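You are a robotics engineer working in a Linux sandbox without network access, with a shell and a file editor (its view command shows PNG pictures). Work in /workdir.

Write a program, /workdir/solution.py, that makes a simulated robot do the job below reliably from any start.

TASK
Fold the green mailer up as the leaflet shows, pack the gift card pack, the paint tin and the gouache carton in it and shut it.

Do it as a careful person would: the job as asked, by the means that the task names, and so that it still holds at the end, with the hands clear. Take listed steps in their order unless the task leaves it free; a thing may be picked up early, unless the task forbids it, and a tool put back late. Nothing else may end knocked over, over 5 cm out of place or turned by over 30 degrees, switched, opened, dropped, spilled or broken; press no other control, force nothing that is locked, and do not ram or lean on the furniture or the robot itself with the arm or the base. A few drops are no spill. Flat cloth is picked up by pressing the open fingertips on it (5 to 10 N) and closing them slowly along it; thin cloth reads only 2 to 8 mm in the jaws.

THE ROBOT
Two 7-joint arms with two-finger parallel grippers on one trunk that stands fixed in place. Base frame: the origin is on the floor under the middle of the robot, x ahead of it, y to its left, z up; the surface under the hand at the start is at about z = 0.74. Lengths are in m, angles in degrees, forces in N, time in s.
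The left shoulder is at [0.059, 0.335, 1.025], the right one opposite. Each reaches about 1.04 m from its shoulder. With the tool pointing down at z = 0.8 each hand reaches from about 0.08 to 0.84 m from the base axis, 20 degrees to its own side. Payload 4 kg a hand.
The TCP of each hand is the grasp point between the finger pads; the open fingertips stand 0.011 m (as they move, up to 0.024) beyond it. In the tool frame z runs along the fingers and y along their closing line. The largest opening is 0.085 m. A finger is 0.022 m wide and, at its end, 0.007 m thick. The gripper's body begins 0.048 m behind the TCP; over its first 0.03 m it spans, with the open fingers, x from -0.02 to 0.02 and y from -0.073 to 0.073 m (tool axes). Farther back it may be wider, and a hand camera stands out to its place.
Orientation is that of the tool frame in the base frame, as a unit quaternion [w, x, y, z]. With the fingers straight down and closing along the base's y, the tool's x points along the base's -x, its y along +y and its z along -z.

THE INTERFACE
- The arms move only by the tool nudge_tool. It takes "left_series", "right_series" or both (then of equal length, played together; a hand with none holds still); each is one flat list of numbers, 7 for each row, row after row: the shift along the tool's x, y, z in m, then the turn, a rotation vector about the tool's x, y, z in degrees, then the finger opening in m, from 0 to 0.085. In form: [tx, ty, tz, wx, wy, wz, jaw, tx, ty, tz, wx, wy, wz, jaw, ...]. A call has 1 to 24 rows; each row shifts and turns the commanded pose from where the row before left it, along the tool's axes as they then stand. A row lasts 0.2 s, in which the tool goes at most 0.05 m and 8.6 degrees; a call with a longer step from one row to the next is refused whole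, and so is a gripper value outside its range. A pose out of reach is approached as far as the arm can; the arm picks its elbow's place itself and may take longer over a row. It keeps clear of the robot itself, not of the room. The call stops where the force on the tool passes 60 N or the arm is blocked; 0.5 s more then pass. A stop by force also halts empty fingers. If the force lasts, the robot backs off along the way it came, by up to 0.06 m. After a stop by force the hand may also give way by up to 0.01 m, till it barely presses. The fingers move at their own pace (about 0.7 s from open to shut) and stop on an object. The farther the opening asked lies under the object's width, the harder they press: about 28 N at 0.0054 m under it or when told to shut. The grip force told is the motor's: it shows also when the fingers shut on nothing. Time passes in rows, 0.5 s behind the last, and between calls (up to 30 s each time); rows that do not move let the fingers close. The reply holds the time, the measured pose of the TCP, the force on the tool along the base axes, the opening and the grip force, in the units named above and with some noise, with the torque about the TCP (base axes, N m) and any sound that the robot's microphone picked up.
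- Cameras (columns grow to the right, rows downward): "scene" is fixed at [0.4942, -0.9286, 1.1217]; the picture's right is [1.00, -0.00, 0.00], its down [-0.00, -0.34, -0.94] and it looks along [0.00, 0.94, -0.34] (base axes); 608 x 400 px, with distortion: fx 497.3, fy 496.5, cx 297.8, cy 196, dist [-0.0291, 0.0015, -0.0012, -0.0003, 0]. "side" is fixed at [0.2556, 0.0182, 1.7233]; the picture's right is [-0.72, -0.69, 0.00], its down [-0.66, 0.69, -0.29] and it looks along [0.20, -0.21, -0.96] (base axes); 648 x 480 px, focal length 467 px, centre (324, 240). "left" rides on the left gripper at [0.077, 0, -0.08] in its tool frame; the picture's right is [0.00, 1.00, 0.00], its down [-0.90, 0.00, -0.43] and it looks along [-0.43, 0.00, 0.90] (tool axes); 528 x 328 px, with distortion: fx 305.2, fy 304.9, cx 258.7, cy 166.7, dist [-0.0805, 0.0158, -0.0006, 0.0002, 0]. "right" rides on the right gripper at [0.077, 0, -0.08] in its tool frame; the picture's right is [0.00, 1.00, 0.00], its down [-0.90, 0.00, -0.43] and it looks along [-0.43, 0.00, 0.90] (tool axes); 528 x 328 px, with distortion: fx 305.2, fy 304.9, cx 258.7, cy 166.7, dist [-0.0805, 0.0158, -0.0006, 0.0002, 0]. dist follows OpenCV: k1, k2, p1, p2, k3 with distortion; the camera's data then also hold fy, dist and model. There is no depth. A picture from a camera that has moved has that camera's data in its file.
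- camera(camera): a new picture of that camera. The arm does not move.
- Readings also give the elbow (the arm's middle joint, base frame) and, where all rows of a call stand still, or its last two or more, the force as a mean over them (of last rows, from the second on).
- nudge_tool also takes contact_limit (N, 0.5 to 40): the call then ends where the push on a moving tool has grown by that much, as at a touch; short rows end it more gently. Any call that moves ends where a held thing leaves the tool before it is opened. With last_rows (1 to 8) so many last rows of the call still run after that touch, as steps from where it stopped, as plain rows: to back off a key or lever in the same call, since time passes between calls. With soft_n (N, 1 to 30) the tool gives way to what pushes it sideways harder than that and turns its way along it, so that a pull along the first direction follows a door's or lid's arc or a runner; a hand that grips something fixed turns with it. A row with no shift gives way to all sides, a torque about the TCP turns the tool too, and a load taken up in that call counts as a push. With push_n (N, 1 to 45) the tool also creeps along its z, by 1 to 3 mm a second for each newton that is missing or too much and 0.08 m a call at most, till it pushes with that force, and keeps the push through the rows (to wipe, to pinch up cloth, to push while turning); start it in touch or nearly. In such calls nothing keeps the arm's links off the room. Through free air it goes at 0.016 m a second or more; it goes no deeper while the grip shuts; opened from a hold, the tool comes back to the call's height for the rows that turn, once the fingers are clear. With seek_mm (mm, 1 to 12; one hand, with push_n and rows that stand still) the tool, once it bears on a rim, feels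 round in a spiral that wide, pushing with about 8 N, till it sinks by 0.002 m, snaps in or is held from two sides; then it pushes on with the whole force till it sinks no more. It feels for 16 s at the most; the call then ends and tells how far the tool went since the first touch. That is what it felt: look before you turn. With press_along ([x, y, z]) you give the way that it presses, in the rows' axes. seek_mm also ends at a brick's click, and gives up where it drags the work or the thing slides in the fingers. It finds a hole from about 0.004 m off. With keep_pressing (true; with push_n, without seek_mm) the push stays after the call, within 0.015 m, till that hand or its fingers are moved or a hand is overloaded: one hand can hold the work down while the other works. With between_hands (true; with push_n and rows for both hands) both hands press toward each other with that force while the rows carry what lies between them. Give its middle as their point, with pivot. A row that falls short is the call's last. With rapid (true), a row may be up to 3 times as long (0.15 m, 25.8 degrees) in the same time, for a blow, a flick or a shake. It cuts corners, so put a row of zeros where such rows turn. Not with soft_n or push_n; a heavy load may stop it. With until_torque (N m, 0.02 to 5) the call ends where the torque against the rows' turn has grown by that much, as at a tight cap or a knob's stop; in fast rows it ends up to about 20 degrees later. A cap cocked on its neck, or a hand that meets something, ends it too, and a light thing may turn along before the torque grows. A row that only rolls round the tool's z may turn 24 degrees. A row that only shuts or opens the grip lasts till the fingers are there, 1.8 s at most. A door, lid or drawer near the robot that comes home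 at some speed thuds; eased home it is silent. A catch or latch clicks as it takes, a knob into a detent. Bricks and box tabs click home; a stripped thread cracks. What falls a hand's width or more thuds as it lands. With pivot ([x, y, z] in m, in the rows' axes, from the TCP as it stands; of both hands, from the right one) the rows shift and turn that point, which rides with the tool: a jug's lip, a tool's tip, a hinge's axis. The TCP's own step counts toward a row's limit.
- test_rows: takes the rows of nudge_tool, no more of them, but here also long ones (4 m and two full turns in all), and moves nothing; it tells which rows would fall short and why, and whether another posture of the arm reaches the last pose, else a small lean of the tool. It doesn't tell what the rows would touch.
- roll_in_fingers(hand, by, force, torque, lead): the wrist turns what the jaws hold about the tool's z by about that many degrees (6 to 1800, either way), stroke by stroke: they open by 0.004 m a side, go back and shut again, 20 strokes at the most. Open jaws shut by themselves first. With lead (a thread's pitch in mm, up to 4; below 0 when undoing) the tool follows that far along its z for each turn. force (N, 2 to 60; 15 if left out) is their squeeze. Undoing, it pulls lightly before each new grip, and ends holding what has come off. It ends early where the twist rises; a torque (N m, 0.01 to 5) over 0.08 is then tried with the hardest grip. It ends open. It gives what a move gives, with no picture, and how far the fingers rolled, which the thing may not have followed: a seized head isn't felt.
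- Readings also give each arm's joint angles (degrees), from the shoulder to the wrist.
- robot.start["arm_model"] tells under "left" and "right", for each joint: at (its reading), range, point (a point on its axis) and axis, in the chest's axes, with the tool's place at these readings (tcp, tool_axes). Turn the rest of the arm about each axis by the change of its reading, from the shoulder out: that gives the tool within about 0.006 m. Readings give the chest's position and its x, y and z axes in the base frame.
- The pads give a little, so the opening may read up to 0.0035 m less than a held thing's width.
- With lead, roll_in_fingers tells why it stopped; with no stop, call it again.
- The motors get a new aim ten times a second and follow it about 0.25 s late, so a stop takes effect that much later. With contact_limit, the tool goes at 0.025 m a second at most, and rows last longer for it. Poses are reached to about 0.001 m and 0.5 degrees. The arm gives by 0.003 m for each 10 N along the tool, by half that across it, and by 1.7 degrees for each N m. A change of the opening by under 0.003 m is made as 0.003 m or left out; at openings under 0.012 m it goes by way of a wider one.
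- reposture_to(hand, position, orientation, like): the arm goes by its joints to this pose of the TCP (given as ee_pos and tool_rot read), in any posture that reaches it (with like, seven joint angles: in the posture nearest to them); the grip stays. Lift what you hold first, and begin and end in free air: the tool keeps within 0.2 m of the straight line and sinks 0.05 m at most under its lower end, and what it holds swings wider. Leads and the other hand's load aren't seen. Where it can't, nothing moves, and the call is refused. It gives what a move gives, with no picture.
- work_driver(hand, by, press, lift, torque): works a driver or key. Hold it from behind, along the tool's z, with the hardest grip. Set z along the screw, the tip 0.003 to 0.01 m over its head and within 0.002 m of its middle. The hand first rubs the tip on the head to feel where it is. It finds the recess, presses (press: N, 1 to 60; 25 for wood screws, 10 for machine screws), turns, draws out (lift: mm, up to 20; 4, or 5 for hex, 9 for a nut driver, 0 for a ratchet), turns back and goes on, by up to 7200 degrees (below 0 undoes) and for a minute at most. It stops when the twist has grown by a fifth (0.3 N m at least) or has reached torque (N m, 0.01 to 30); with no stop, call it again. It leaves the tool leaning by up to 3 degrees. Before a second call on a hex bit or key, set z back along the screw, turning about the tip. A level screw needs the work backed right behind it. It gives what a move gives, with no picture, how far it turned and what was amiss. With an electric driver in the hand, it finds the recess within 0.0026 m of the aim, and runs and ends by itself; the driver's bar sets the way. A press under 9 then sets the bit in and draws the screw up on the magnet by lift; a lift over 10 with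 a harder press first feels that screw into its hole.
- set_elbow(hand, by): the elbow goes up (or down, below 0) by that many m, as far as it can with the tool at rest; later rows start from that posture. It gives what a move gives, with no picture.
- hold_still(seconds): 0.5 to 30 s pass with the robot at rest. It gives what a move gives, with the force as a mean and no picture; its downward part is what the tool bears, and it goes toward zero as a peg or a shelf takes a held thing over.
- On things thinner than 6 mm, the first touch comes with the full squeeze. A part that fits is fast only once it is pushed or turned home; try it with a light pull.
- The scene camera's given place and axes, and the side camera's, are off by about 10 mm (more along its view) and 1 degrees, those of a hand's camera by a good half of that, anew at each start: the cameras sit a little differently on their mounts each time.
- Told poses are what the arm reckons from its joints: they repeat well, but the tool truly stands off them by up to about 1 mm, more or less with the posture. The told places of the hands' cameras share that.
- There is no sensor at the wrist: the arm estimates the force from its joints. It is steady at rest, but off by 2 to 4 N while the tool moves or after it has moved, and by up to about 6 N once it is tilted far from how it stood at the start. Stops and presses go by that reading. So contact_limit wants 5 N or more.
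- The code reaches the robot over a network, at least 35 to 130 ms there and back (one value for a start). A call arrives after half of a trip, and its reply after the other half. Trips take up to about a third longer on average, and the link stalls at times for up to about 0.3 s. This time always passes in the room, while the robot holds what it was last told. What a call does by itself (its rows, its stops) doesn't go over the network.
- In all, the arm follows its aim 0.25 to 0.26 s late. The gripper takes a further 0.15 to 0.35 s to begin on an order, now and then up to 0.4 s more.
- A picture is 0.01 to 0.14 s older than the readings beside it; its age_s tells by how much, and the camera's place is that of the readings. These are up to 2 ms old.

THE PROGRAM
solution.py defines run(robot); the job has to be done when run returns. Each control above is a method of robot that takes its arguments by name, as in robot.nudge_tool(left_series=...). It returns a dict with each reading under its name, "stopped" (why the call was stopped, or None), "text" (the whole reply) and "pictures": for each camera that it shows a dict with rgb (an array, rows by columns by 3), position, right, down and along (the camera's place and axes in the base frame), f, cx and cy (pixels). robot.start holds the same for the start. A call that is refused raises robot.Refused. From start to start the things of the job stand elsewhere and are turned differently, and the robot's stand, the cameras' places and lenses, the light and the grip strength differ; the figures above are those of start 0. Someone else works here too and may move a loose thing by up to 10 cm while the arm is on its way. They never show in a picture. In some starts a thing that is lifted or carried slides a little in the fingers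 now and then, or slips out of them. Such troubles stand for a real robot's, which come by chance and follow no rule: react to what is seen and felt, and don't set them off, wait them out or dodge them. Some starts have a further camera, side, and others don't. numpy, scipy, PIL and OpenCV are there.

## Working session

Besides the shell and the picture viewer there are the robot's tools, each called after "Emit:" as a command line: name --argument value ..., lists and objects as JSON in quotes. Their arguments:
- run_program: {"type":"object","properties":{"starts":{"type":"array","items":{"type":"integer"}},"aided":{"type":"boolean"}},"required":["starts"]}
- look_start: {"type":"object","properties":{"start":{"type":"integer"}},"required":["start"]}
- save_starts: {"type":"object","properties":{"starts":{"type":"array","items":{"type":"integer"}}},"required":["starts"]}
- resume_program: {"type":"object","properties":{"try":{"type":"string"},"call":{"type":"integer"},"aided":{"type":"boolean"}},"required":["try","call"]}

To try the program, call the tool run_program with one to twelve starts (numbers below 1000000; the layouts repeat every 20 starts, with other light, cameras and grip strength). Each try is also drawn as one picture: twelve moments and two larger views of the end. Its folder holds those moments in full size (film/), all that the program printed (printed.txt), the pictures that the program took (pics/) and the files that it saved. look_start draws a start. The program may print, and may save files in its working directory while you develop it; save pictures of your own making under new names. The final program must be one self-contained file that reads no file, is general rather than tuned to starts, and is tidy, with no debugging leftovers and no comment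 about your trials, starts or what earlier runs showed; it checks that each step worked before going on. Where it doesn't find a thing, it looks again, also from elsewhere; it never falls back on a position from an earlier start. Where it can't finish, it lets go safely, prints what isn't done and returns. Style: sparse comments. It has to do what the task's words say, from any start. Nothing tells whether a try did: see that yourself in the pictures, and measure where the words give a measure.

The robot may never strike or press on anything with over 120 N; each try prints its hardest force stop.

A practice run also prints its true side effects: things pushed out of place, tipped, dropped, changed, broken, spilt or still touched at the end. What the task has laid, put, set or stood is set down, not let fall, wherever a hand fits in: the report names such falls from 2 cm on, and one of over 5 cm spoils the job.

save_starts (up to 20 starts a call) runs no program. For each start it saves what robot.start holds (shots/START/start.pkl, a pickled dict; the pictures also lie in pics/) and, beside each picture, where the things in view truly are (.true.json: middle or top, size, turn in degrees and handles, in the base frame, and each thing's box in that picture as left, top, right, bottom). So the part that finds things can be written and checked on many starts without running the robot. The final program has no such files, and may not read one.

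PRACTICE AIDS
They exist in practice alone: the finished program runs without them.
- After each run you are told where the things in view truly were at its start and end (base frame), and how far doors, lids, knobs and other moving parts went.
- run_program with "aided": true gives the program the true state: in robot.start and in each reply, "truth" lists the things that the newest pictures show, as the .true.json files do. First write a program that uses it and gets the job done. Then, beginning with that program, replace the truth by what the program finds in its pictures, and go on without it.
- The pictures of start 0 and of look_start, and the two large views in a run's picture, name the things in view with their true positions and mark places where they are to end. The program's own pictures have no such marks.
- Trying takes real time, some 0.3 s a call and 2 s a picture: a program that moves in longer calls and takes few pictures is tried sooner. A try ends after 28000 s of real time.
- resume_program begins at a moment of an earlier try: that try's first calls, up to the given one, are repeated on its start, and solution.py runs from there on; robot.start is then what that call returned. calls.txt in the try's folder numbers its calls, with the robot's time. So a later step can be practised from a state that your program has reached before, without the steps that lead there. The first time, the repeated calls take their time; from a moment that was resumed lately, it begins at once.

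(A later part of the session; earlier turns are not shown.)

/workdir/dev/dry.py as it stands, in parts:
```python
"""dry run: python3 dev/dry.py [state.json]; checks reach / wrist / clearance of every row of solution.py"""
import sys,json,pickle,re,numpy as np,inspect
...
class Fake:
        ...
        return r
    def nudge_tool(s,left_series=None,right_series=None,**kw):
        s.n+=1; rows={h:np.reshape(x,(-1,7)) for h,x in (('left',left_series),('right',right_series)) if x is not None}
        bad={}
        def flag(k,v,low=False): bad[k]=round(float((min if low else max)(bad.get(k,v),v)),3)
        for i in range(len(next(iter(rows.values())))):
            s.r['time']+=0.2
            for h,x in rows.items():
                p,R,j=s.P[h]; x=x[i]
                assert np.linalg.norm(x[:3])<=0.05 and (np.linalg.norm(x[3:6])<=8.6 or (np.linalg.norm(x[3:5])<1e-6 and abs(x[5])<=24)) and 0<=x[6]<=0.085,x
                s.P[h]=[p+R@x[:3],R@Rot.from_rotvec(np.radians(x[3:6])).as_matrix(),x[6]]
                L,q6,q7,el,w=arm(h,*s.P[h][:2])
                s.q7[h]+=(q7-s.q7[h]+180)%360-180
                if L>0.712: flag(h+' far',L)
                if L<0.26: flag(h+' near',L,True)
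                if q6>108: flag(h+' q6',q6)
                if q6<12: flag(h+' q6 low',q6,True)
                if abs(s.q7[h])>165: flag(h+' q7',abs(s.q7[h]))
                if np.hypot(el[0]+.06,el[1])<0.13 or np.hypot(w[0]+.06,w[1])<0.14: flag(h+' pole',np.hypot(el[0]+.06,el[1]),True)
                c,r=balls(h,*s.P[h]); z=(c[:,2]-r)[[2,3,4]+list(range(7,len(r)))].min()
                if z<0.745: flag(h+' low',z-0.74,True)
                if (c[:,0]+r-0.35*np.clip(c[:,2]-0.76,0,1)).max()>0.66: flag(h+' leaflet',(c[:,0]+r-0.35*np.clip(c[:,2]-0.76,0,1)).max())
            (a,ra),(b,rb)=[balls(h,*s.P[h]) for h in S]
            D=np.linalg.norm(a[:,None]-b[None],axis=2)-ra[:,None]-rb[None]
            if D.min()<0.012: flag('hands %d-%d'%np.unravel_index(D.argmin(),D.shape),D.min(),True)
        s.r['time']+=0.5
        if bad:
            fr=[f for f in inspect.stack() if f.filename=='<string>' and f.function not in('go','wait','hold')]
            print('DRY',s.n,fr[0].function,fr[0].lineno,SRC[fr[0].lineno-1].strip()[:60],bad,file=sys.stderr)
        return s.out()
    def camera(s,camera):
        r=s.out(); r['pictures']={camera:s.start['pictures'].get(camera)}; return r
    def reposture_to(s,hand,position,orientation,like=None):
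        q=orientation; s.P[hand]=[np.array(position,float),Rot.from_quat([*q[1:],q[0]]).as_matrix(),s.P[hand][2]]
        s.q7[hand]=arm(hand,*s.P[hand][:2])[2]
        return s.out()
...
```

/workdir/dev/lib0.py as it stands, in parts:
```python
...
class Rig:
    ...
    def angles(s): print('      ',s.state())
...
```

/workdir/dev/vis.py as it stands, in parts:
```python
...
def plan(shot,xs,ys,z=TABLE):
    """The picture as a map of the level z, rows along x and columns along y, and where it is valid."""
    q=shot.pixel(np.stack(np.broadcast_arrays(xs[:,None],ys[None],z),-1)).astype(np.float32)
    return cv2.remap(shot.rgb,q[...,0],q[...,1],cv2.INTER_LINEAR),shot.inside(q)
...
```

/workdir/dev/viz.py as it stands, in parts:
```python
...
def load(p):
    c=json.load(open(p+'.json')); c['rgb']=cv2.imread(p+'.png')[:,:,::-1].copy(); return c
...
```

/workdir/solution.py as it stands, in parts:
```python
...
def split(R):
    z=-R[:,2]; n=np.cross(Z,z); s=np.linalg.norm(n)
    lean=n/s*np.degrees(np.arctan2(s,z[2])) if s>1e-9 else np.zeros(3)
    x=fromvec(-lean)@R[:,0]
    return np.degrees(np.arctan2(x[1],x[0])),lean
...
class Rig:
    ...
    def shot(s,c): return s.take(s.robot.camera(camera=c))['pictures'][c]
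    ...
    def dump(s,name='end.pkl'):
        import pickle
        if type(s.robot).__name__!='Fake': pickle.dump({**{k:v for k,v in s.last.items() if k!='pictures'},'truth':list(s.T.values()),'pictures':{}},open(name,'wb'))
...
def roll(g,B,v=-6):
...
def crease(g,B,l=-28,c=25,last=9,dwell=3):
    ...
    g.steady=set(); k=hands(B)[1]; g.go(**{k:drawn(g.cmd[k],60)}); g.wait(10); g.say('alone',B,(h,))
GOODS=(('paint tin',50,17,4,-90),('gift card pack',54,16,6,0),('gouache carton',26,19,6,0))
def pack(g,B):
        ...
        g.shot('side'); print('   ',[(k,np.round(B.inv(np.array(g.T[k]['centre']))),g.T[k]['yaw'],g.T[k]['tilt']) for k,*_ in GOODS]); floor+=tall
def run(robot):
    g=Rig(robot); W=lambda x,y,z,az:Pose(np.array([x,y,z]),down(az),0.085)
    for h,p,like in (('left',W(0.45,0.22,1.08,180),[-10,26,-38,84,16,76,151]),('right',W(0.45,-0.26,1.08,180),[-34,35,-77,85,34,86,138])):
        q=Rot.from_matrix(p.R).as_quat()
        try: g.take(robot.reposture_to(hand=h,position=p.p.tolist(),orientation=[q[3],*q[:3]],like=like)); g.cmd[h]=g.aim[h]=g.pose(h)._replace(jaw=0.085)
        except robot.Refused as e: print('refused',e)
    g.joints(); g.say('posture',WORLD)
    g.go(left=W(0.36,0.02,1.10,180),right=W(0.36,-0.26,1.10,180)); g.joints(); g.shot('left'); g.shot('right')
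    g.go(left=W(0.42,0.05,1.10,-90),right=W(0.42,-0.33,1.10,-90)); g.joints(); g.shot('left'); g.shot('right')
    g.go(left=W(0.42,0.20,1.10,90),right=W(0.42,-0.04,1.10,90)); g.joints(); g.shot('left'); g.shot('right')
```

```bash
mkdir -p /workdir/src; cd /workdir; cat > src/a.py <<'E'
"""Folds the green mailer, packs the three goods in it and shuts it.

Places on the mailer are (u, v, z) in mm from the middle of its base: u to the right, v toward the lid.
"""
from collections import namedtuple

import cv2
import numpy as np
from scipy.ndimage import map_coordinates
from scipy.spatial.transform import Rotation

X, Y, Z = np.eye(3)
TABLE = 0.740
HANDS = ('left', 'right')
Pose = namedtuple('Pose', 'p R jaw')


class Trouble(Exception):
    pass


# ---------------------------------------------------------------- geometry

def sind(a):
    return np.sin(np.radians(a))


def cosd(a):
    return np.cos(np.radians(a))


def wrap(a, lo=-180):
    return (a - lo) % 360 + lo


def unit(v):
    return np.asarray(v, float) / np.linalg.norm(v)


def fromvec(v):
    return Rotation.from_rotvec(np.radians(v)).as_matrix()


def tovec(R):
    return np.degrees(Rotation.from_matrix(R).as_rotvec())


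def rot(axis, angle):
    return fromvec(unit(axis) * angle)


def down(az):
    """Tool axes with the fingers straight down and the tool's x at this azimuth."""
    return np.array([[cosd(az), sind(az), 0], [sind(az), -cosd(az), 0], [0, 0, -1.]])


def azimuth_and_lean(R):
    n = np.cross(R[:, 2], Z)
    s = np.linalg.norm(n)
    lean = n / max(s, 1e-9) * np.degrees(np.arctan2(s, -R[2, 2]))
    x = fromvec(-lean) @ R[:, 0]
    return np.degrees(np.arctan2(x[1], x[0])), lean


def tip_reach(opening):
    """How far the fingertips stand beyond the TCP (m)."""
    return np.sqrt(0.0575 ** 2 - (opening / 2 - 0.0057) ** 2) - 0.033


def moved(pose, mm):
    return pose._replace(p=pose.p + np.asarray(mm, float) / 1000)


def drawn(pose, mm):
    return moved(pose, -pose.R[:, 2] * mm)


def jawed(pose, mm):
    return pose._replace(jaw=mm / 1000)


class Frame:
    """A place on the table. With side = -1 it is mirrored, so one motion serves both halves of the mailer."""

    def __init__(self, x, y, yaw, side=1):
        self.o, self.yaw, self.side = np.array([x, y, TABLE]), yaw, side
        self.R = rot(Z, yaw) * [side, 1, 1]

    def mirrored(self, side):
        return Frame(*self.o[:2], self.yaw, side)

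    def point(self, p):
        return self.o + np.asarray(p, float) @ self.R.T / 1000

    def local(self, p):
        return (p - self.o) @ self.R * 1000

    def tool(self, p, az, lean=0, toward=0, jaw=0, at=(0, 0, 0)):
        """The pose with the fingertips (or the tool's point `at` from them) on p, the hand leaning toward an azimuth."""
        R = self.R @ rot((-sind(toward), cosd(toward), 0), lean) @ down(az)
        p = self.point(p) - R @ (Z * tip_reach(jaw / 1000) + np.array(at) / 1000)
        return Pose(p, R * [1, self.side, 1], jaw / 1000)

    def along(self, p, back, x, jaw):
        """The pose with the fingertips on p and the hand in the direction `back` from them."""
        z, x = -self.R @ back, self.R @ x
        return Pose(self.point(p) - z * tip_reach(jaw / 1000), np.array([x, np.cross(z, x), z]).T, jaw / 1000)

    def turn(self, pose, p, axis, angle):
        Q, c = self.R @ rot(axis, angle) @ self.R.T, self.point(p)
        return Pose(c + Q @ (pose.p - c), Q @ pose.R, pose.jaw)

    def carry(self, pose, other):
        Q = other.R @ self.R.T
        return Pose(other.o + Q @ (pose.p - self.o), Q @ pose.R, pose.jaw)

    def way_to(self, other):
        turn = wrap(other.yaw - self.yaw)
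        n = 2 + int(max(abs(turn) / 6, np.linalg.norm(other.o - self.o) / 0.025))
        return [Frame(*(self.o + (other.o - self.o) * t)[:2], self.yaw + turn * t) for t in np.linspace(0, 1, n)]

    def near(self, other, mm, degrees):
        return np.linalg.norm(other.o - self.o) < mm / 1000 and abs(wrap(other.yaw - self.yaw)) < degrees


def upright(x, y, z, az):
    return Pose(np.array([x, y, z]), down(az), 0.085)


# ---------------------------------------------------------------- the mailer's shape

THICK = 2.7
HINGE = THICK / 2
LID_HINGE = np.array([0, 54, 63 + HINGE])
LID_LENGTH = 104.5


def arc(u, v, r, a0, a1):
    return [(u + r * cosd(a), v + r * sind(a)) for a in np.linspace(a0, a1, 5)]


def blank_outline():
    side = [(219.5, 48.7), (158, 51.4), (151.3, 51.5), (151.3, 55.5), (85, 55.5),
            (85, 56.5), (135, 56.5), (135, 98), (112, 113), (85, 115), (85, 117)]
    wing = [(77, 119), (92.5, 123.6), (105, 131.8), (118.7, 146.4), (131, 163.8), (131, 196.4), (77, 215.6)]
    half = [*arc(0, -117, 11, 90, 0), *[(u, -v) for u, v in side[::-1]], *side, (77, 117), *wing,
            (77, 221.5), (72.5, 221.5), *arc(50.5, 257, 22, 0, 90)]
    return np.array([(u, v, THICK) for u, v in half] + [(-u, v, THICK) for u, v in half[:0:-1]])


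def lid_way(angle):
    """From the lid's hinge toward its far edge; 0 is upright, 90 shut."""
    return np.array([0, -sind(angle), cosd(angle)])


def box_panels(lid):
    corners = [(89.3, 55.3), (-89.3, 55.3), (-89.3, -55.3), (89.3, -55.3)]
    walls = [[(*a, 0), (*b, 0), (*b, 65.3), (*a, 65.3)] for a, b in zip(corners, np.roll(corners, 1, 0))]
    top = [LID_HINGE + u * X + s * lid_way(lid) for u, s in ((77, 0), (77, LID_LENGTH), (-77, LID_LENGTH), (-77, 0))]
    return [np.array(panel, float) for panel in (*walls, top)]


BLANK = [blank_outline()]
OPEN_BOX = box_panels(-28)
SHUT_BOX = box_panels(90)


E
cat > src/b.py <<'E'
# ---------------------------------------------------------------- seeing

GREEN = 0.3


class Shot:
    """A hand camera's picture. `mount` corrects that camera's place (mm) and axes (degrees)."""

    def __init__(self, picture, mount):
        self.data, self.mount = picture, mount
        self.rgb = np.asarray(picture['rgb'], np.float32)
        r, g, b = np.moveaxis(cv2.GaussianBlur(self.rgb, (0, 0), 0.7), 2, 0)
        self.excess = g - (r + b) / 2
        self.green = np.log((g + 6) ** 2 / ((r + 6) * (b + 6))) * (g > r)

    def pixel(self, P, mount=None):
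        c, m = self.data, self.mount if mount is None else mount
        R = np.array([c['right'], c['down'], c['along']], float)
        d = (P - np.array(c['position']) - m[:3] @ R / 1000) @ (fromvec(m[3:]) @ R).T
        depth = np.maximum(d[..., 2], 1e-3)
        x, y = d[..., 0] / depth, d[..., 1] / depth
        r2 = np.minimum(x * x + y * y, 2)
        k1, k2, p1, p2, k3 = c.get('dist', [0] * 5)
        k = 1 + r2 * (k1 + r2 * (k2 + r2 * k3))
        return np.stack([c['f'] * (x * k + 2 * p1 * x * y + p2 * (r2 + 2 * x * x)) + c['cx'],
                         c.get('fy', c['f']) * (y * k + 2 * p2 * x * y + p1 * (r2 + 2 * y * y)) + c['cy']], -1)

    def inside(self, q, margin=1):
        return ((q >= margin) & (q < np.array(self.green.shape[::-1]) - margin)).all(-1)

    def plan(self, xs, ys, z=TABLE):
        """The picture as a map of the level z, rows along x and columns along y, and where it is valid."""
        q = self.pixel(np.stack(np.broadcast_arrays(xs[:, None], ys, z), -1)).astype(np.float32)
        return cv2.remap(self.rgb, q[..., 0], q[..., 1], cv2.INTER_LINEAR), self.inside(q)


def sample(image, q):
    return map_coordinates(image, [q[..., 1], q[..., 0]], order=1, mode='nearest')


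def outline(shot, B, model):
    """Model points that lie on its outline in this picture, their pixels and the outward normals there."""
    cover, pts, ways = np.zeros(shot.green.shape, np.float32), [], []
    for panel in model:
        border = []
        for a, b in zip(panel, np.roll(panel, -1, 0)):
            run = list(np.linspace(a, b, 2 + int(np.linalg.norm(b - a) / 6))[:-1])
            border += run
            pts += run[1:]
            ways += [unit(b - a)] * (len(run) - 1)
        q = np.clip(shot.pixel(B.point(border)), -3000, 3000)
        cv2.fillPoly(cover, [np.int32(q * 8)], 1, shift=3)
    pts = np.array(pts)
    q = shot.pixel(B.point(pts))
    t = shot.pixel(B.point(pts + ways)) - q
    n = t[:, ::-1] * [1, -1] / (np.linalg.norm(t, axis=1)[:, None] + 1e-9)
    ahead, behind = [sum(sample(cover, q + n * d) > 0.2 for d in ds) for ds in ((2.2, 4), (-2.2, -4))]
    ok = shot.inside(q, 5) & (np.abs(ahead - behind) == 2)
    return pts[ok], q[ok], (n * np.sign(behind - ahead)[:, None])[ok]


def edges(shot, B, model, reach):
    """Where the green ends within `reach` pixels of the outline, and the number of places looked at."""
    pts, q, n = outline(shot, B, model)
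    t, k = np.arange(-reach - 3, reach + 3.1, 0.5), np.arange(len(q))
    line = q[:, None] + n[:, None] * t[:, None]
    g = sample(shot.green, line)
    before, after = g[:, :-12], g[:, 12:]
    fall = (g[:, 4:-8] - g[:, 8:-4]) * (before > np.maximum(after + 0.25, GREEN)) * (after < GREEN)
    i = np.argmax(fall * (1 - 0.3 * np.abs(t[6:-6]) / reach), 1)
    window = sample(shot.excess, line)[k[:, None], i[:, None] + np.arange(13)]
    high, low = window[:, :2].mean(1, keepdims=True), window[:, -2:].mean(1, keepdims=True)
    q = q + n * (t[i] - 0.25 + np.clip((window - low) / np.maximum(high - low, 1), 0, 1).sum(1) / 2)[:, None]
    ok = (fall[k, i] > 0.08) & shot.inside(q, 4)
    return pts[ok], q[ok], n[ok], len(k)


def fit(shots, B, model, mounts=()):
    """Refines B, and the camera mounts given, till the outline lies on the edges seen; also the share that does."""
    prior = np.r_[0.01, 0.01, 0.01, 1, np.tile([0.025] * 3 + [1.6] * 3, len(mounts))]

    def shifted(x):
        return Frame(B.o[0] + x[0] / 1000, B.o[1] + x[1] / 1000, B.yaw + x[2])

    def gaps(x):
        change = {id(m): x[4 + 6 * i:10 + 6 * i] for i, m in enumerate(mounts)}
        return x[3] + np.concatenate([
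            ((s.pixel(shifted(x).point(pts), s.mount + change.get(id(s.mount), 0)) - q) * n).sum(1)
            for s, (pts, q, n, _) in zip(shots, seen)])

    for reach in (18, 12, 7, 4, 4):
        seen = [edges(s, B, model, reach) for s in shots]
        x = np.zeros(len(prior))
        r = gaps(x)
        if len(r) < 15:
            return B, 0
        J = np.array([(gaps(d * 0.01) - r) / 0.01 for d in np.eye(len(x))]).T
        for _ in range(8):
            w = 1 / (1 + ((r + J @ x) * 5 / reach) ** 2)
            x = -np.linalg.solve(J.T @ (J * w[:, None]) + np.diag(prior),
                                 J.T @ (w * r) + prior * np.r_[np.zeros(4), np.ravel(mounts)])
        r, B = gaps(x), shifted(x)
        for i, m in enumerate(mounts):
            m += x[4 + 6 * i:10 + 6 * i]
    return B, (np.abs(r) < 1.8).sum() / sum(looked for *_, looked in seen)


def search(shots, B, model, span, turn):
    """The frame within span (mm) and turn (degrees) of B at which the model lies most on green."""
    dots = []
    for panel in model:
        middle = panel.mean(0)
        axes = np.linalg.svd(panel - middle)[2][:2]
        flat, k = np.float32((panel - middle) @ axes.T), np.arange(-300., 300, 20)
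        dots += [middle + [a, b] @ axes for a in k for b in k if cv2.pointPolygonTest(flat, (a, b), False) > 0]
    k = np.linspace(-span, span, 27) / 1000
    shifts, yaws = np.stack(np.meshgrid(k, k, 0), -1).reshape(-1, 1, 3), B.yaw + np.arange(-turn, turn + 1, 4)
    score = np.zeros((len(yaws), len(shifts)))
    for s in shots:
        gain = cv2.GaussianBlur(np.float32(s.green > GREEN), (0, 0), 3) - 0.4
        for row, yaw in zip(score, yaws):
            q = s.pixel(Frame(*B.o[:2], yaw).point(dots) + shifts)
            ok = s.inside(q)
            q = (q * ok[..., None]).astype(int)
            row += (gain[q[..., 1], q[..., 0]] * ok).sum(1)
    i, j = np.unravel_index(score.argmax(), score.shape)
    return Frame(*(B.o + shifts[j, 0])[:2], wrap(yaws[i]))


def table_edge(shots):
    """x of the table's near edge: the farthest of the long lines that run across in front of the robot."""
    xs, ys, steps = np.arange(0.12, 0.42, 0.001), np.arange(-0.5, 0.4, 0.004), []
    for s in shots:
        im, ok = s.plan(xs, ys)
        im = np.log(cv2.blur(im, (5, 1)) + 10)
        steps.append(np.where(ok[4:] & ok[:-4], np.linalg.norm(im[4:] - im[:-4], axis=2), np.nan))
    line = np.array([np.nanmedian(row) if np.isfinite(row).sum() > 100 else 0 for row in np.hstack(steps)])
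    strong = np.flatnonzero(line > 0.12)
    if not len(strong):
        return None
    near = slice(max(strong[-1] - 8, 0), strong[-1] + 3)
    return np.average(xs[2:-2][near], weights=line[near] ** 2)


def gap_to_blank(B, points):
    shape = np.float32(BLANK[0][:, :2])
    return np.array([-cv2.pointPolygonTest(shape, (u, v), True) for u, v, _ in B.local(points)])


def clutter(shots, B, edge):
    """Points of the table at which the views agree that something stands beside the blank."""
    xs, ys = np.arange(edge + 0.02, 0.9, 0.003), np.arange(-0.62, 0.3, 0.003)
    busy, seen = np.zeros((2, len(xs), len(ys)))
    for s in shots:
        im, ok = s.plan(xs, ys)
        grey = cv2.GaussianBlur(im.mean(2), (0, 0), 0.7)
        ok = cv2.erode(np.uint8(ok & (grey > 60)), np.ones((5, 5))) > 0
        contrast = cv2.morphologyEx(np.log(grey + 10), cv2.MORPH_GRADIENT, np.ones((3, 3)))
        busy += ok & (cv2.dilate(contrast, np.ones((3, 3))) > 0.09)
        seen += ok
    solid = cv2.erode(np.uint8((seen >= 2) & (busy > 0.7 * seen)), np.ones((4, 4)))
    i, j = 3 * np.array(np.nonzero(solid[::3, ::3]))
    points = np.c_[xs[i], ys[j], np.full(len(i), TABLE)]
    return points[gap_to_blank(B, points) > 14]


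# Sizes in mm; `patch` is the part that has the telling colour (brightness, red/green, green/blue as logarithms).
Item = namedtuple('Item', 'name length width tall azimuth patch colour')
GOODS = (
    Item('paint tin', 72, 50, 17, -90, (72, 50), lambda g, rg, gb: (g < -0.28) & (g > -1.5) & (gb < -0.04) & (rg < 0.1)),
    Item('gift card pack', 85, 54, 16, 0, (24, 54), lambda g, rg, gb: (gb > 0.12) & (rg > 0.5 * gb) & (g > -0.6)),
    Item('gouache carton', 92, 26, 19, 0, (92, 26), lambda g, rg, gb: (gb > 0.22) & (rg < 0.45 * gb) & (rg > -0.1)))


def find_item(shot, item, around, span, floor):
    """The frame (u along its length) of the item standing at height `floor`, and how well it matches."""
    cell = 1.5
    xs, ys = [c + np.arange(-span - 60, span + 60, cell) / 1000 for c in around[:2]]
    im, ok = shot.plan(xs, ys, TABLE + (floor + 0.6 * item.tall) / 1000)
    plain = shot.rgb[(shot.green < GREEN / 2) & (shot.rgb.min(2) >= 0.7 * shot.rgb.max(2))]
    white = np.percentile(plain, 85, axis=0) + 1
    r, g, b = np.moveaxis(np.log(cv2.GaussianBlur(im, (0, 0), 0.8) / white + 0.03), 2, 0)
    mask = np.uint8(item.colour(g, r - g, g - b) & ok)
    for contour in cv2.findContours(mask, cv2.RETR_EXTERNAL, cv2.CHAIN_APPROX_SIMPLE)[0]:
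        if cv2.contourArea(contour) * cell ** 2 < 1.6 * item.patch[0] * item.patch[1]:
            cv2.fillPoly(mask, [contour], 1)
    k, best = np.arange(-42, 43) * cell, (0, *around[:2], -90)
    for yaw in range(-180, 0, 2):
        beyond = np.maximum(np.abs(k[:, None] * cosd(yaw) + k * sind(yaw)) - item.patch[0] / 2,
                            np.abs(k * cosd(yaw) - k[:, None] * sind(yaw)) - item.patch[1] / 2)
        core, whole = [np.clip((m - beyond) / cell + 0.5, 0, 1) for m in (0, 9)]
        kernel = core / core.sum() - (whole - core) / (whole - core).sum()
        score = cv2.filter2D(np.float32(mask), -1, kernel)
        i, j = np.unravel_index(score.argmax(), score.shape)
        best = max(best, (score[i, j], xs[i], ys[j], yaw))
    return Frame(*best[1:]), best[0]


E
cat > src/c.py <<'E'
# ---------------------------------------------------------------- moving

class Rig:
    """Moves the hands through absolute poses. Hands in `steady` are kept on their last aim meanwhile."""

    def __init__(self, robot):
        self.robot, self.last = robot, robot.start
        self.cmd = {h: self.pose(h) for h in HANDS}
        self.aim, self.steady, self.clicks = dict(self.cmd), set(), 0
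        self.mounts = {h: np.zeros(6) for h in HANDS}

    def pose(self, hand):
        w, *xyz = self.last[hand + '_tool_rot']
        return Pose(np.array(self.last[hand + '_ee_pos'], float), Rotation.from_quat([*xyz, w]).as_matrix(),
                    float(np.clip(self.last[hand + '_grip_width'], 0, 0.085)))

    def opening(self, hand):
        return self.last[hand + '_grip_width'] * 1000

    def force(self, hand):
        return np.array(self.last[hand + '_contact_force'], float)

    def look(self, *hands):
        return [Shot(self.robot.camera(camera=h)['pictures'][h], self.mounts[h]) for h in hands]

    def posture(self, hand, pose, joints):
        *xyz, w = Rotation.from_matrix(pose.R).as_quat().tolist()
        self.last = self.robot.reposture_to(hand=hand, position=pose.p.tolist(), orientation=[w, *xyz], like=joints)
        self.cmd[hand] = self.aim[hand] = self.pose(hand)

    def turning(self, hand, a, b):
        """The size of the turn from a to b and its course; large ones go the way round that the wrist allows."""
        v = tovec(a.R.T @ b.R)
        if np.linalg.norm(v) < 50:
            return np.linalg.norm(v), lambda t: a.R @ fromvec(v * t)
        (az0, lean0), (az1, lean1) = azimuth_and_lean(a.R), azimuth_and_lean(b.R)
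        wrist = self.last[hand + '_joint angles'][6]
        az0 = wrap(az0, 140 - wrist if hand == 'left' else wrist - 155)
        az1 = wrap(az1, 140 if hand == 'left' else -170)
        size = abs(az1 - az0) + np.linalg.norm(lean1 - lean0)
        return size, lambda t: fromvec(lean0 + (lean1 - lean0) * t) @ down(az0 + (az1 - az0) * t)

    def rows(self, ways, step, turn):
        rows, now = [], {h: self.cmd[h] for h in ways}
        for i in range(max(map(len, ways.values()))):
            goal = {h: way[min(i, len(way) - 1)] for h, way in ways.items()}
            turns = {h: self.turning(h, now[h], goal[h]) for h in ways}
            n = max(np.ceil(max(np.linalg.norm(goal[h].p - now[h].p) * 1000 / step, turns[h][0] / turn, 1)) for h in ways)
            rows += [{h: Pose(now[h].p + (goal[h].p - now[h].p) * t, turns[h][1](t), goal[h].jaw) for h in ways}
                     for t in np.arange(1, n + 1) / n]
            now = goal
        return rows

    def go(self, step=40, turn=8, touch=None, **ways):
        """Plays the ways given by hand, at `step` mm a row. Returns why it stopped short, or None."""
        ways = {**{h: [self.aim[h]] for h in self.steady}, **{h: w if isinstance(w, list) else [w] for h, w in ways.items()}}
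        self.aim.update({h: way[-1] for h, way in ways.items()})
        rows = self.rows(ways, step, turn)
        while rows:
            series = {}
            for h in ways:
                poses = [self.cmd[h]] + [row[h] for row in rows[:24]]
                series[h + '_series'] = [float(x) for a, b in zip(poses, poses[1:])
                                         for x in (*(b.p - a.p) @ a.R, *tovec(a.R.T @ b.R), b.jaw)]
            self.last = self.robot.nudge_tool(**series, **({'contact_limit': touch} if touch else {}))
            self.clicks += self.last['text'].count('click')
            why = self.last['stopped'] or ('out of reach' if 'out of reach' in self.last['text'] else None)
            if why:
                i = np.argmin([sum(np.linalg.norm(row[h].p - self.pose(h).p) for h in ways) for row in rows[:24]])
                self.cmd.update({h: self.pose(h)._replace(jaw=rows[i][h].jaw) for h in ways})
                self.rest = {h: [row[h] for row in rows[i:]] for h in ways}
                return why
            self.cmd.update(rows[:24][-1])
            rows = rows[24:]
        return None

    def move(self, step=40, turn=8, **ways):
        """As go, but all the way: a panel that slides out from between the fingers is no reason to stop."""
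        for _ in range(5):
            why = self.go(step, turn, **ways)
            if not why:
                return
            if 'left the tool' not in why:
                break
            ways = self.rest
        raise Trouble('a move fell short: ' + why)

    def wait(self, hand, seconds):
        self.move(**{hand: [self.aim[hand]] * max(1, int((seconds - 0.5) / 0.2))})


E
cat > src/d.py <<'E'
# ---------------------------------------------------------------- the job

def hands(B):
    """The hand on the frame's +u side, and the other one."""
    return HANDS[::-B.side]


def touching(B, p, normal, az, lean, toward):
    """Shut fingertips laid against a panel whose middle plane goes through p."""
    R, n = B.tool(p, az, lean, toward).R, B.R @ normal
    return B.tool(p + normal * (HINGE + 10 * abs(R[:, 0] @ n) + 5 * abs(R[:, 1] @ n)), az, lean, toward)


def front_grip(B, wall=90, tilt=0):
    """The left hand's hold on the front wall, that wall at an angle and the base tilted up about its back crease."""
    pose = B.turn(B.tool((-62, -54, HINGE + 36), 0), (0, -54, HINGE), X, 90 - wall)
    return B.turn(pose, (0, 54, HINGE), X, -tilt)


def side_chain(outer, inner, s):
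    """The point s mm along the inner side wall, and that wall's outward normal, at the two walls' angles."""
    way = [np.array([cosd(a), 0, sind(a)]) for a in (outer, (outer + inner) / 2, inner)]
    return np.array([88, 0, HINGE]) + 63.3 * way[0] + 6.7 * way[1] + s * way[2], np.cross(Y, way[2])


class Job:
    def __init__(self, robot):
        self.rig = Rig(robot)
        self.B = self.edge = self.clutter = None
        self.places = {}

    # -- finding things

    def survey(self):
        """Finds the blank, the table's edge and the goods, and calibrates the hand cameras on the blank."""
        g = self.rig
        g.posture('left', upright(0.45, 0.22, 1.08, 180), [-10, 26, -38, 84, 16, 76, 151])
        g.posture('right', upright(0.45, -0.26, 1.08, 180), [-34, 35, -77, 85, 34, 86, 138])
        views = [((0.42, 0.05, 180), (0.42, -0.26, 180)), ((0.42, 0.05, -90), (0.42, -0.33, -90)),
                 ((0.42, 0.20, 90), (0.42, -0.04, 90))]
        for z in (1.10, 1.13, 1.16):
            shots = []
            for view in views:
                g.move(**{h: [upright(x, y, z, az)] * 3 for h, (x, y, az) in zip(HANDS, view)})
                shots += g.look(*HANDS)
            views.reverse()
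            for mount in g.mounts.values():
                mount[:] = 0
            rough = search(shots[1::2], Frame(0.45, -0.15, 0), BLANK, 200, 180)
            self.B, share = fit(shots, rough, BLANK, list(g.mounts.values()))
            self.edge = table_edge(shots)
            if share > 0.75 and self.edge:
                self.clutter = clutter(shots, self.B, self.edge)
                return
        raise Trouble("the blank or the table's edge is not to be seen")

    def sight(self, model, eyes, least):
        """Measures the mailer anew, also when it has been moved; False if the pictures don't show it."""
        shots = self.rig.look(*eyes)
        B, share = fit(shots, self.B, model)
        if share < least:
            B, share = fit(shots, search(shots, self.B, model, 120, 48), model)
        if share >= least:
            self.B = B
        return share >= least

    def sight_blank(self):
        for z in (150, 200, 270):
            self.rig.move(left=[self.B.tool((-110, 0, z), 125, jaw=85)] * 3, right=[self.B.tool((110, 0, z), 55, jaw=85)] * 3)
            if self.sight(BLANK, HANDS, 0.6):
                return
        raise Trouble('the blank is not to be seen')

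    # -- front and back wall

    def slide_route(self, goal):
        """The way to slide the blank to the goal that keeps it farthest from the other things and the trunk."""
        B = self.B

        def cost(way):
            crowding = sum(np.sum(np.clip(25 - gap_to_blank(F, self.clutter), 0, None) ** 2) for F in way)
            overhang = sum(max(0, 190 - 1000 * F.point(BLANK[0])[:, 0].min()) ** 2 for F in way)
            return crowding + 10 * overhang + 30 * len(way)

        vias = [Frame(x, y, yaw) for x in (B.o[0], goal.o[0] + 0.05) for y in (B.o[1], goal.o[1] - 0.02)
                for yaw in (B.yaw, goal.yaw)]
        return min([B.way_to(goal)] + [B.way_to(via) + via.way_to(goal) for via in vias], key=cost)

    def slide_to_edge(self):
        """Slides the blank under two fingertips till its front wall overhangs the table."""
        g, goal = self.rig, Frame(self.edge + 0.101, -0.23, -90)

        def tips(F, z):
            return {'left': F.tool((-85, 0, z), 90, 10, 180), 'right': F.tool((55, 10, z), 45, 15, 60)}

        for _ in range(6):
            self.sight_blank()
            B = self.B
            if abs(B.o[0] - goal.o[0]) < 0.003 and B.near(goal, 10, 1.5):
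                return
            g.move(**tips(B, 90))
            if not self.sight(BLANK, HANDS, 0.5) or not self.B.near(B, 15, 5):
                continue
            g.move(**tips(B, 15))
            g.move(step=5, **tips(B, 0.5))
            way = self.slide_route(goal)
            g.move(step=12, **{h: [tips(F, 0.5)[h] for F in way] for h in HANDS})
            g.move(**tips(goal, 50))
            self.B = goal
        raise Trouble("the blank would not slide to the table's edge")

    def raise_front(self):
        """Hooks the overhanging front wall up with one finger and pinches it."""
        g = self.rig

        def hook(angle, gap, dip=11, jaw=70):
            p = (-62, -54 - 63 * cosd(angle) - gap, HINGE + 63 * sind(angle))
            return B.tool(p, 0, 15, -90, jaw, (0, jaw / 2, -dip))

        for _ in range(3):
            self.slide_to_edge()
            B = self.B
            g.move(left=drawn(hook(0, 5), 80), right=B.tool((-20, 60, 70), 135, 35, 45))
            g.move(left=drawn(hook(0, 5), 20), right=B.tool((-55, 42, 20), 135, 35, 45))
            g.move(step=6, left=hook(0, 5), right=B.tool((-55, 42, -1), 135, 35, 45))
            g.steady = {'right'}
            g.move(step=2, left=hook(0, -3))
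            g.move(step=4, left=[hook(*w) for w in ((8, -3), (20, -2.5), (35, -2), (50, -1.5), (75, -1.5))])
            g.move(step=4, left=[hook(75, -1.5, 25, jaw) for jaw in (70, 40, 14)])
            g.move(left=front_grip(B, 75))
            g.steady = {'left'}
            g.move(right=drawn(g.cmd['right'], 100))
            if self.holds('left'):
                return
            self.let_go('left')
        raise Trouble('the front wall could not be picked up')

    def holds(self, hand, low=1.5, high=5):
        return low < self.rig.opening(hand) < high

    def let_go(self, hand):
        g = self.rig
        g.steady.discard(hand)
        g.move(**{hand: [jawed(g.aim[hand], 24)] * 2})
        g.move(**{hand: drawn(g.aim[hand], 70)})

    def carry(self, hand, x, y, yaw, **others):
        g, B, goal = self.rig, self.B, Frame(x, y, yaw)
        way = [B.carry(g.aim[hand], F) for F in B.way_to(goal)]
        g.move(**{hand: [moved(pose, Z * 0.5) for pose in way] + way[-1:]}, **others)
        self.B = goal
        if not self.holds(hand, high=12):
            raise Trouble('the mailer slipped out of the fingers')

    def bend_back(self):
        """Pins the lid and swings the base up, which starts the back wall's crease."""
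        g, B = self.rig, self.B

        def pin(z, out=0):
            return B.tool((45 + out, 140 + out / 2, z), 120, 45, 30)

        swing = [(82, 5), (74, 10), (60, 20), (48, 32), (38, 45), (28, 58), (20, 70), (12, 82), (4, 93), (-4, 103)]
        g.move(left=front_grip(B), right=pin(100, 40))
        g.move(right=pin(15))
        g.move(step=5, right=pin(3))
        g.steady = set(HANDS)
        g.move(left=[front_grip(B, *w) for w in swing])
        g.wait('left', 3)
        g.move(left=[front_grip(B, *w) for w in swing[:4:-1]])
        g.steady = {'left'}
        g.move(right=[pin(20, 10), pin(40, 60), B.tool((260, 150, 100), 100, 40, 10)])
        g.move(left=[front_grip(B, *w) for w in ((38, 45), (50, 32), (62, 20), (76, 10), (90, 0), (105, 0))])

    def raise_back(self):
        """Folds the back wall far over, so that it springs back to upright."""
        g = self.rig
        self.bend_back()
        self.carry('left', 0.42, -0.15, -175, right=self.B.tool((300, 110, 150), 90, 40, 0))
        B = self.B

        def push(angle, lean, r=54):
            p = np.array([0, 54 + r * cosd(angle), HINGE + r * sind(angle)])
            return touching(B, p, np.array([0, sind(angle), -cosd(angle)]), 180, lean, 90)

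        g.move(right=[B.tool((0, v, z), 180, 60, 90) for v, z in ((260, 60), (200, 40), (140, 40))])
        way = ((55, 60, 105), (70, 57, 105), (85, 52, 105), (100, 45, 95), (115, 38, 82), (128, 34, 72), (138, 32, 72), (148, 32, 72))
        g.move(step=8, turn=6, right=[push(a, lean) for a, lean, _ in way], left=[front_grip(B, w) for *_, w in way])
        for angle in (156, 164, 170, 175):
            g.move(step=4, right=[push(angle, 32, 52)] * 8)
        g.wait('right', 5)
        g.move(step=10, right=[push(*w) for w in ((155, 32), (135, 32), (120, 35), (100, 45), (80, 52), (60, 55))])
        g.move(right=B.tool((60, 280, 140), 180, 45, 90), left=front_grip(B))

    # -- side walls

    def fold_ear(self, B, end):
        """Sweeps the ear of the back (end = 1) or front (-1) wall inward, far enough for it to stay."""
        g, h = self.rig, hands(B)[0]

        def tip(angle, gap=0):
            way, normal = np.array([[cosd(angle), -end * sind(angle), 0], [sind(angle), end * cosd(angle), 0]])
            return touching(B, np.array([85, end * 55, 10]) + 40 * way + gap * normal, normal, 90, 52, 0)

        first = -55 if end > 0 else -5
        g.move(**{h: [drawn(tip(first, 12), 70), tip(first, 12)]})
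        g.move(step=10, **{h: [tip(a) for a in np.linspace(first, 155, 12)]})
        g.wait(h, 3)
        g.move(step=15, **{h: [tip(135, 1), tip(115, 2), tip(95, 4), drawn(tip(85, 8), 70)]})

    def roll_side(self, B, tilt):
        """Lifts the side wall, rolls it over the ears and presses its tabs into the base."""
        g, (h, holder), v = self.rig, hands(B), -6
        level = g.aim[holder]

        def tilted(*shares):
            return [B.turn(level, (-88, 0, 0), Y, -tilt * t) for t in shares]

        def lead(outer, inner, s, lean, jaw=0):
            p, n = side_chain(outer, inner, s)
            return B.tool(p + v * Y + n * (HINGE + 3.5 * abs(sind(inner + lean))), 90, lean, 0, jaw, (0, -jaw / 2 - 3.5, 0))

        def fork(outer, inner, s, r):
            p, n = side_chain(outer, inner, s)
            p, q = p + n * HINGE, np.array([88, 0, HINGE]) + rot(Y, -outer) @ [r, 0, -HINGE]
            d = p - q
            return B.tool((p + q) / 2 + v * Y, 90, np.degrees(np.arctan2(d[2], -d[0])), 0, np.linalg.norm(d))

        def over(u, z, jaw=0, v=v):
            return B.tool((u, v, z), 90, jaw=jaw)

        g.move(**{h: B.tool((250, v, 60), 90, 58)})
        g.move(**{holder: tilted(0.5, 1), h: B.tool((245, v, 16), 90, 57)})
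        g.move(step=15, **{h: [B.tool((210, v, 16), 90, 57), B.tool((190, v, 20), 90, 58)]})
        g.move(**{holder: tilted(0.5, 0), h: [B.tool((191, v, 27), 90, 58), B.tool((190, v, 36), 90, 58)]})
        g.move(step=10, **{h: [lead(*w, 44, 58) for w in ((25, 41), (40, 58), (55, 77), (70, 100))]})
        g.move(step=5, **{h: lead(82, 122, 42, 56, 30)})
        for w in ((88, 142, 40, 50), (90, 162, 40, 47), (90, 185, 40, 43), (90, 205, 40, 40), (90, 222, 42, 35),
                  (90, 235, 48, 24), (90, 245, 52, 16)):
            g.move(step=4, turn=4, **{h: fork(*w)})
        g.clicks = 0
        for jaw in (22, 16, 10):
            g.move(step=2, **{h: jawed(over(89.4 - jaw / 2, 15, jaw), 0)})
        for u, z in ((88, 17), (90, 16), (91, 5)):
            g.move(step=3, **{h: B.tool((u, v, z), 90, 4, 180, 24, (0, -12, 0))})
        g.move(step=8, **{h: [B.tool((74, v, 9), 90, 4, 180, 24, (0, -12, 0)), over(84.6, 30, 30)]})
        g.move(**{h: [over(84.6, 85, 30), over(83, 78, v=0)]})
        for z in (62, 55, 51, 48):
            g.move(step=3, **{h: over(83, z, v=0)})
            if g.force(h)[2] > 20:
                break
        g.move(**{h: over(83, 80, v=0)})
        if g.clicks < 2:
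            raise Trouble("a side wall's tabs did not click home")

    def right_side(self):
        g = self.rig
        self.carry('left', 0.42, -0.22, -90, right=Frame(0.42, -0.22, -90).tool((280, 0, 130), 90, 45))
        B = self.B
        self.fold_ear(B, 1)
        self.fold_ear(B, -1)
        self.roll_side(B, 16)
        g.move(step=15, right=[B.tool((84.6, 0, z), 90, jaw=30) for z in (80, 80, 34)])
        g.move(right=[B.tool((84.6, 0, 34), 90, jaw=14), jawed(B.tool((84.6, 0, 34), 90, jaw=9), 0)])
        if not self.holds('right', 7, 12):
            raise Trouble('the right side wall is not shut')
        g.steady.add('right')
        self.let_go('left')

    def left_side(self):
        g = self.rig
        self.carry('right', 0.40, -0.30, -90)
        M = self.B.mirrored(-1)
        self.fold_ear(M, 1)
        self.fold_ear(M, -1)
        self.roll_side(M, 11)
        g.move(left=moved(g.aim['left'], (0, 60, 60)))

    # -- the lid's wings and flap

    def pinch_front(self, B):
        g, h = self.rig, hands(B)[0]

        def at(z, jaw):
            return B.tool((62, -54, z), 90 - 90 * B.side, jaw=jaw)

        g.move(**{h: at(110, 30)})
        g.move(step=15, **{h: [at(75, 30), at(37, 30)]})
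        g.move(**{h: [at(37, 14), at(37, 0)]})
        if not self.holds(h):
            raise Trouble('the front wall could not be gripped')
        g.steady.add(h)

    def swing_panel(self, hand, fork, jaw, top, rest):
        """Takes a panel loosely between the fingers, swings it to `top` and leaves it at `rest`."""
        g = self.rig
        g.move(**{hand: [moved(drawn(fork(0, 70), 100), Z * 25), drawn(fork(0, 70), 65)]})
        g.move(step=15, **{hand: [fork(0, j) for j in (70, 30, 14)]})
        g.move(**{hand: fork(0, jaw)})
        g.move(**{hand: [fork(a, jaw) for a in np.linspace(0, top, 18)]})
        g.move(**{hand: [fork(a, jaw) for a in np.linspace(top, rest, 10)]})
        g.move(step=15, **{hand: [fork(rest, 20), drawn(fork(rest, 20), 70)]})

    def fold_wing(self, B):
        out, face = lid_way(-27), lid_way(63)

        def fork(angle, jaw):
            e = cosd(angle) * X + sind(angle) * face
            return B.along(LID_HINGE + 77 * X + 62 * out + 28 * e, cosd(20) * out + sind(20) * e, sind(20) * out - cosd(20) * e, jaw)

        self.swing_panel(hands(B)[0], fork, 7, 130, 65)

    def fold_flap(self, B):
        def fork(angle, jaw):
            e = lid_way(angle - 27)
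            p = LID_HINGE + LID_LENGTH * lid_way(-27) + 40 * e + 20 * X
            return B.along(p, cosd(48) * e + sind(48) * X, cosd(48) * X - sind(48) * e, jaw)

        self.swing_panel(hands(B)[0], fork, 6, 108, 55)

    def crease_wing(self, B):
        """Squeezes the wing flat onto the lid, so that it springs back to square."""
        g, h, out, face = self.rig, hands(B)[0], lid_way(-28), lid_way(62)

        def at(u, behind, jaw=38):
            p = LID_HINGE + (u + 4.6) * X + 52 * out + (jaw / 2 - behind) * face
            return B.along(p, cosd(25) * X + sind(25) * out, cosd(25) * out - sind(25) * X, jaw)

        g.move(**{h: B.tool((150, 70, 200), 90, 30, 20, 38)})
        g.move(**{h: [moved(at(140, 12), Z * 25), at(122, 12)]})
        g.move(step=6, **{h: [at(96, 12), at(78, 8), at(58, 5)]})
        g.move(step=5, **{h: [at(56, 3, 22), at(42, 3, 22)]})
        g.move(**{h: [at(42, 2, jaw) for jaw in (14, 9, 9)]})
        g.wait(h, 3)
        g.move(step=15, **{h: [at(42, 4, 22), at(50, 6, 36), at(100, 6, 36), at(130, 6, 36)]})
        g.move(**{h: B.tool((160, 30, 170), 90, 25, 0, 38)})

    def lid_parts(self):
        g = self.rig
        self.carry('right', 0.42, -0.21, -90, left=moved(g.aim['left'], (0, 90, 0)))
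        self.pinch_front(self.B.mirrored(-1))
        self.let_go('right')
        self.fold_wing(self.B)
        self.crease_wing(self.B)
        self.let_go('left')
        g.move(left=self.B.mirrored(-1).tool((200, -20, 150), 90, 20))
        self.pinch_front(self.B)
        self.carry('right', 0.42, -0.11, -90, left=moved(g.aim['left'], (0, 110, 0)))
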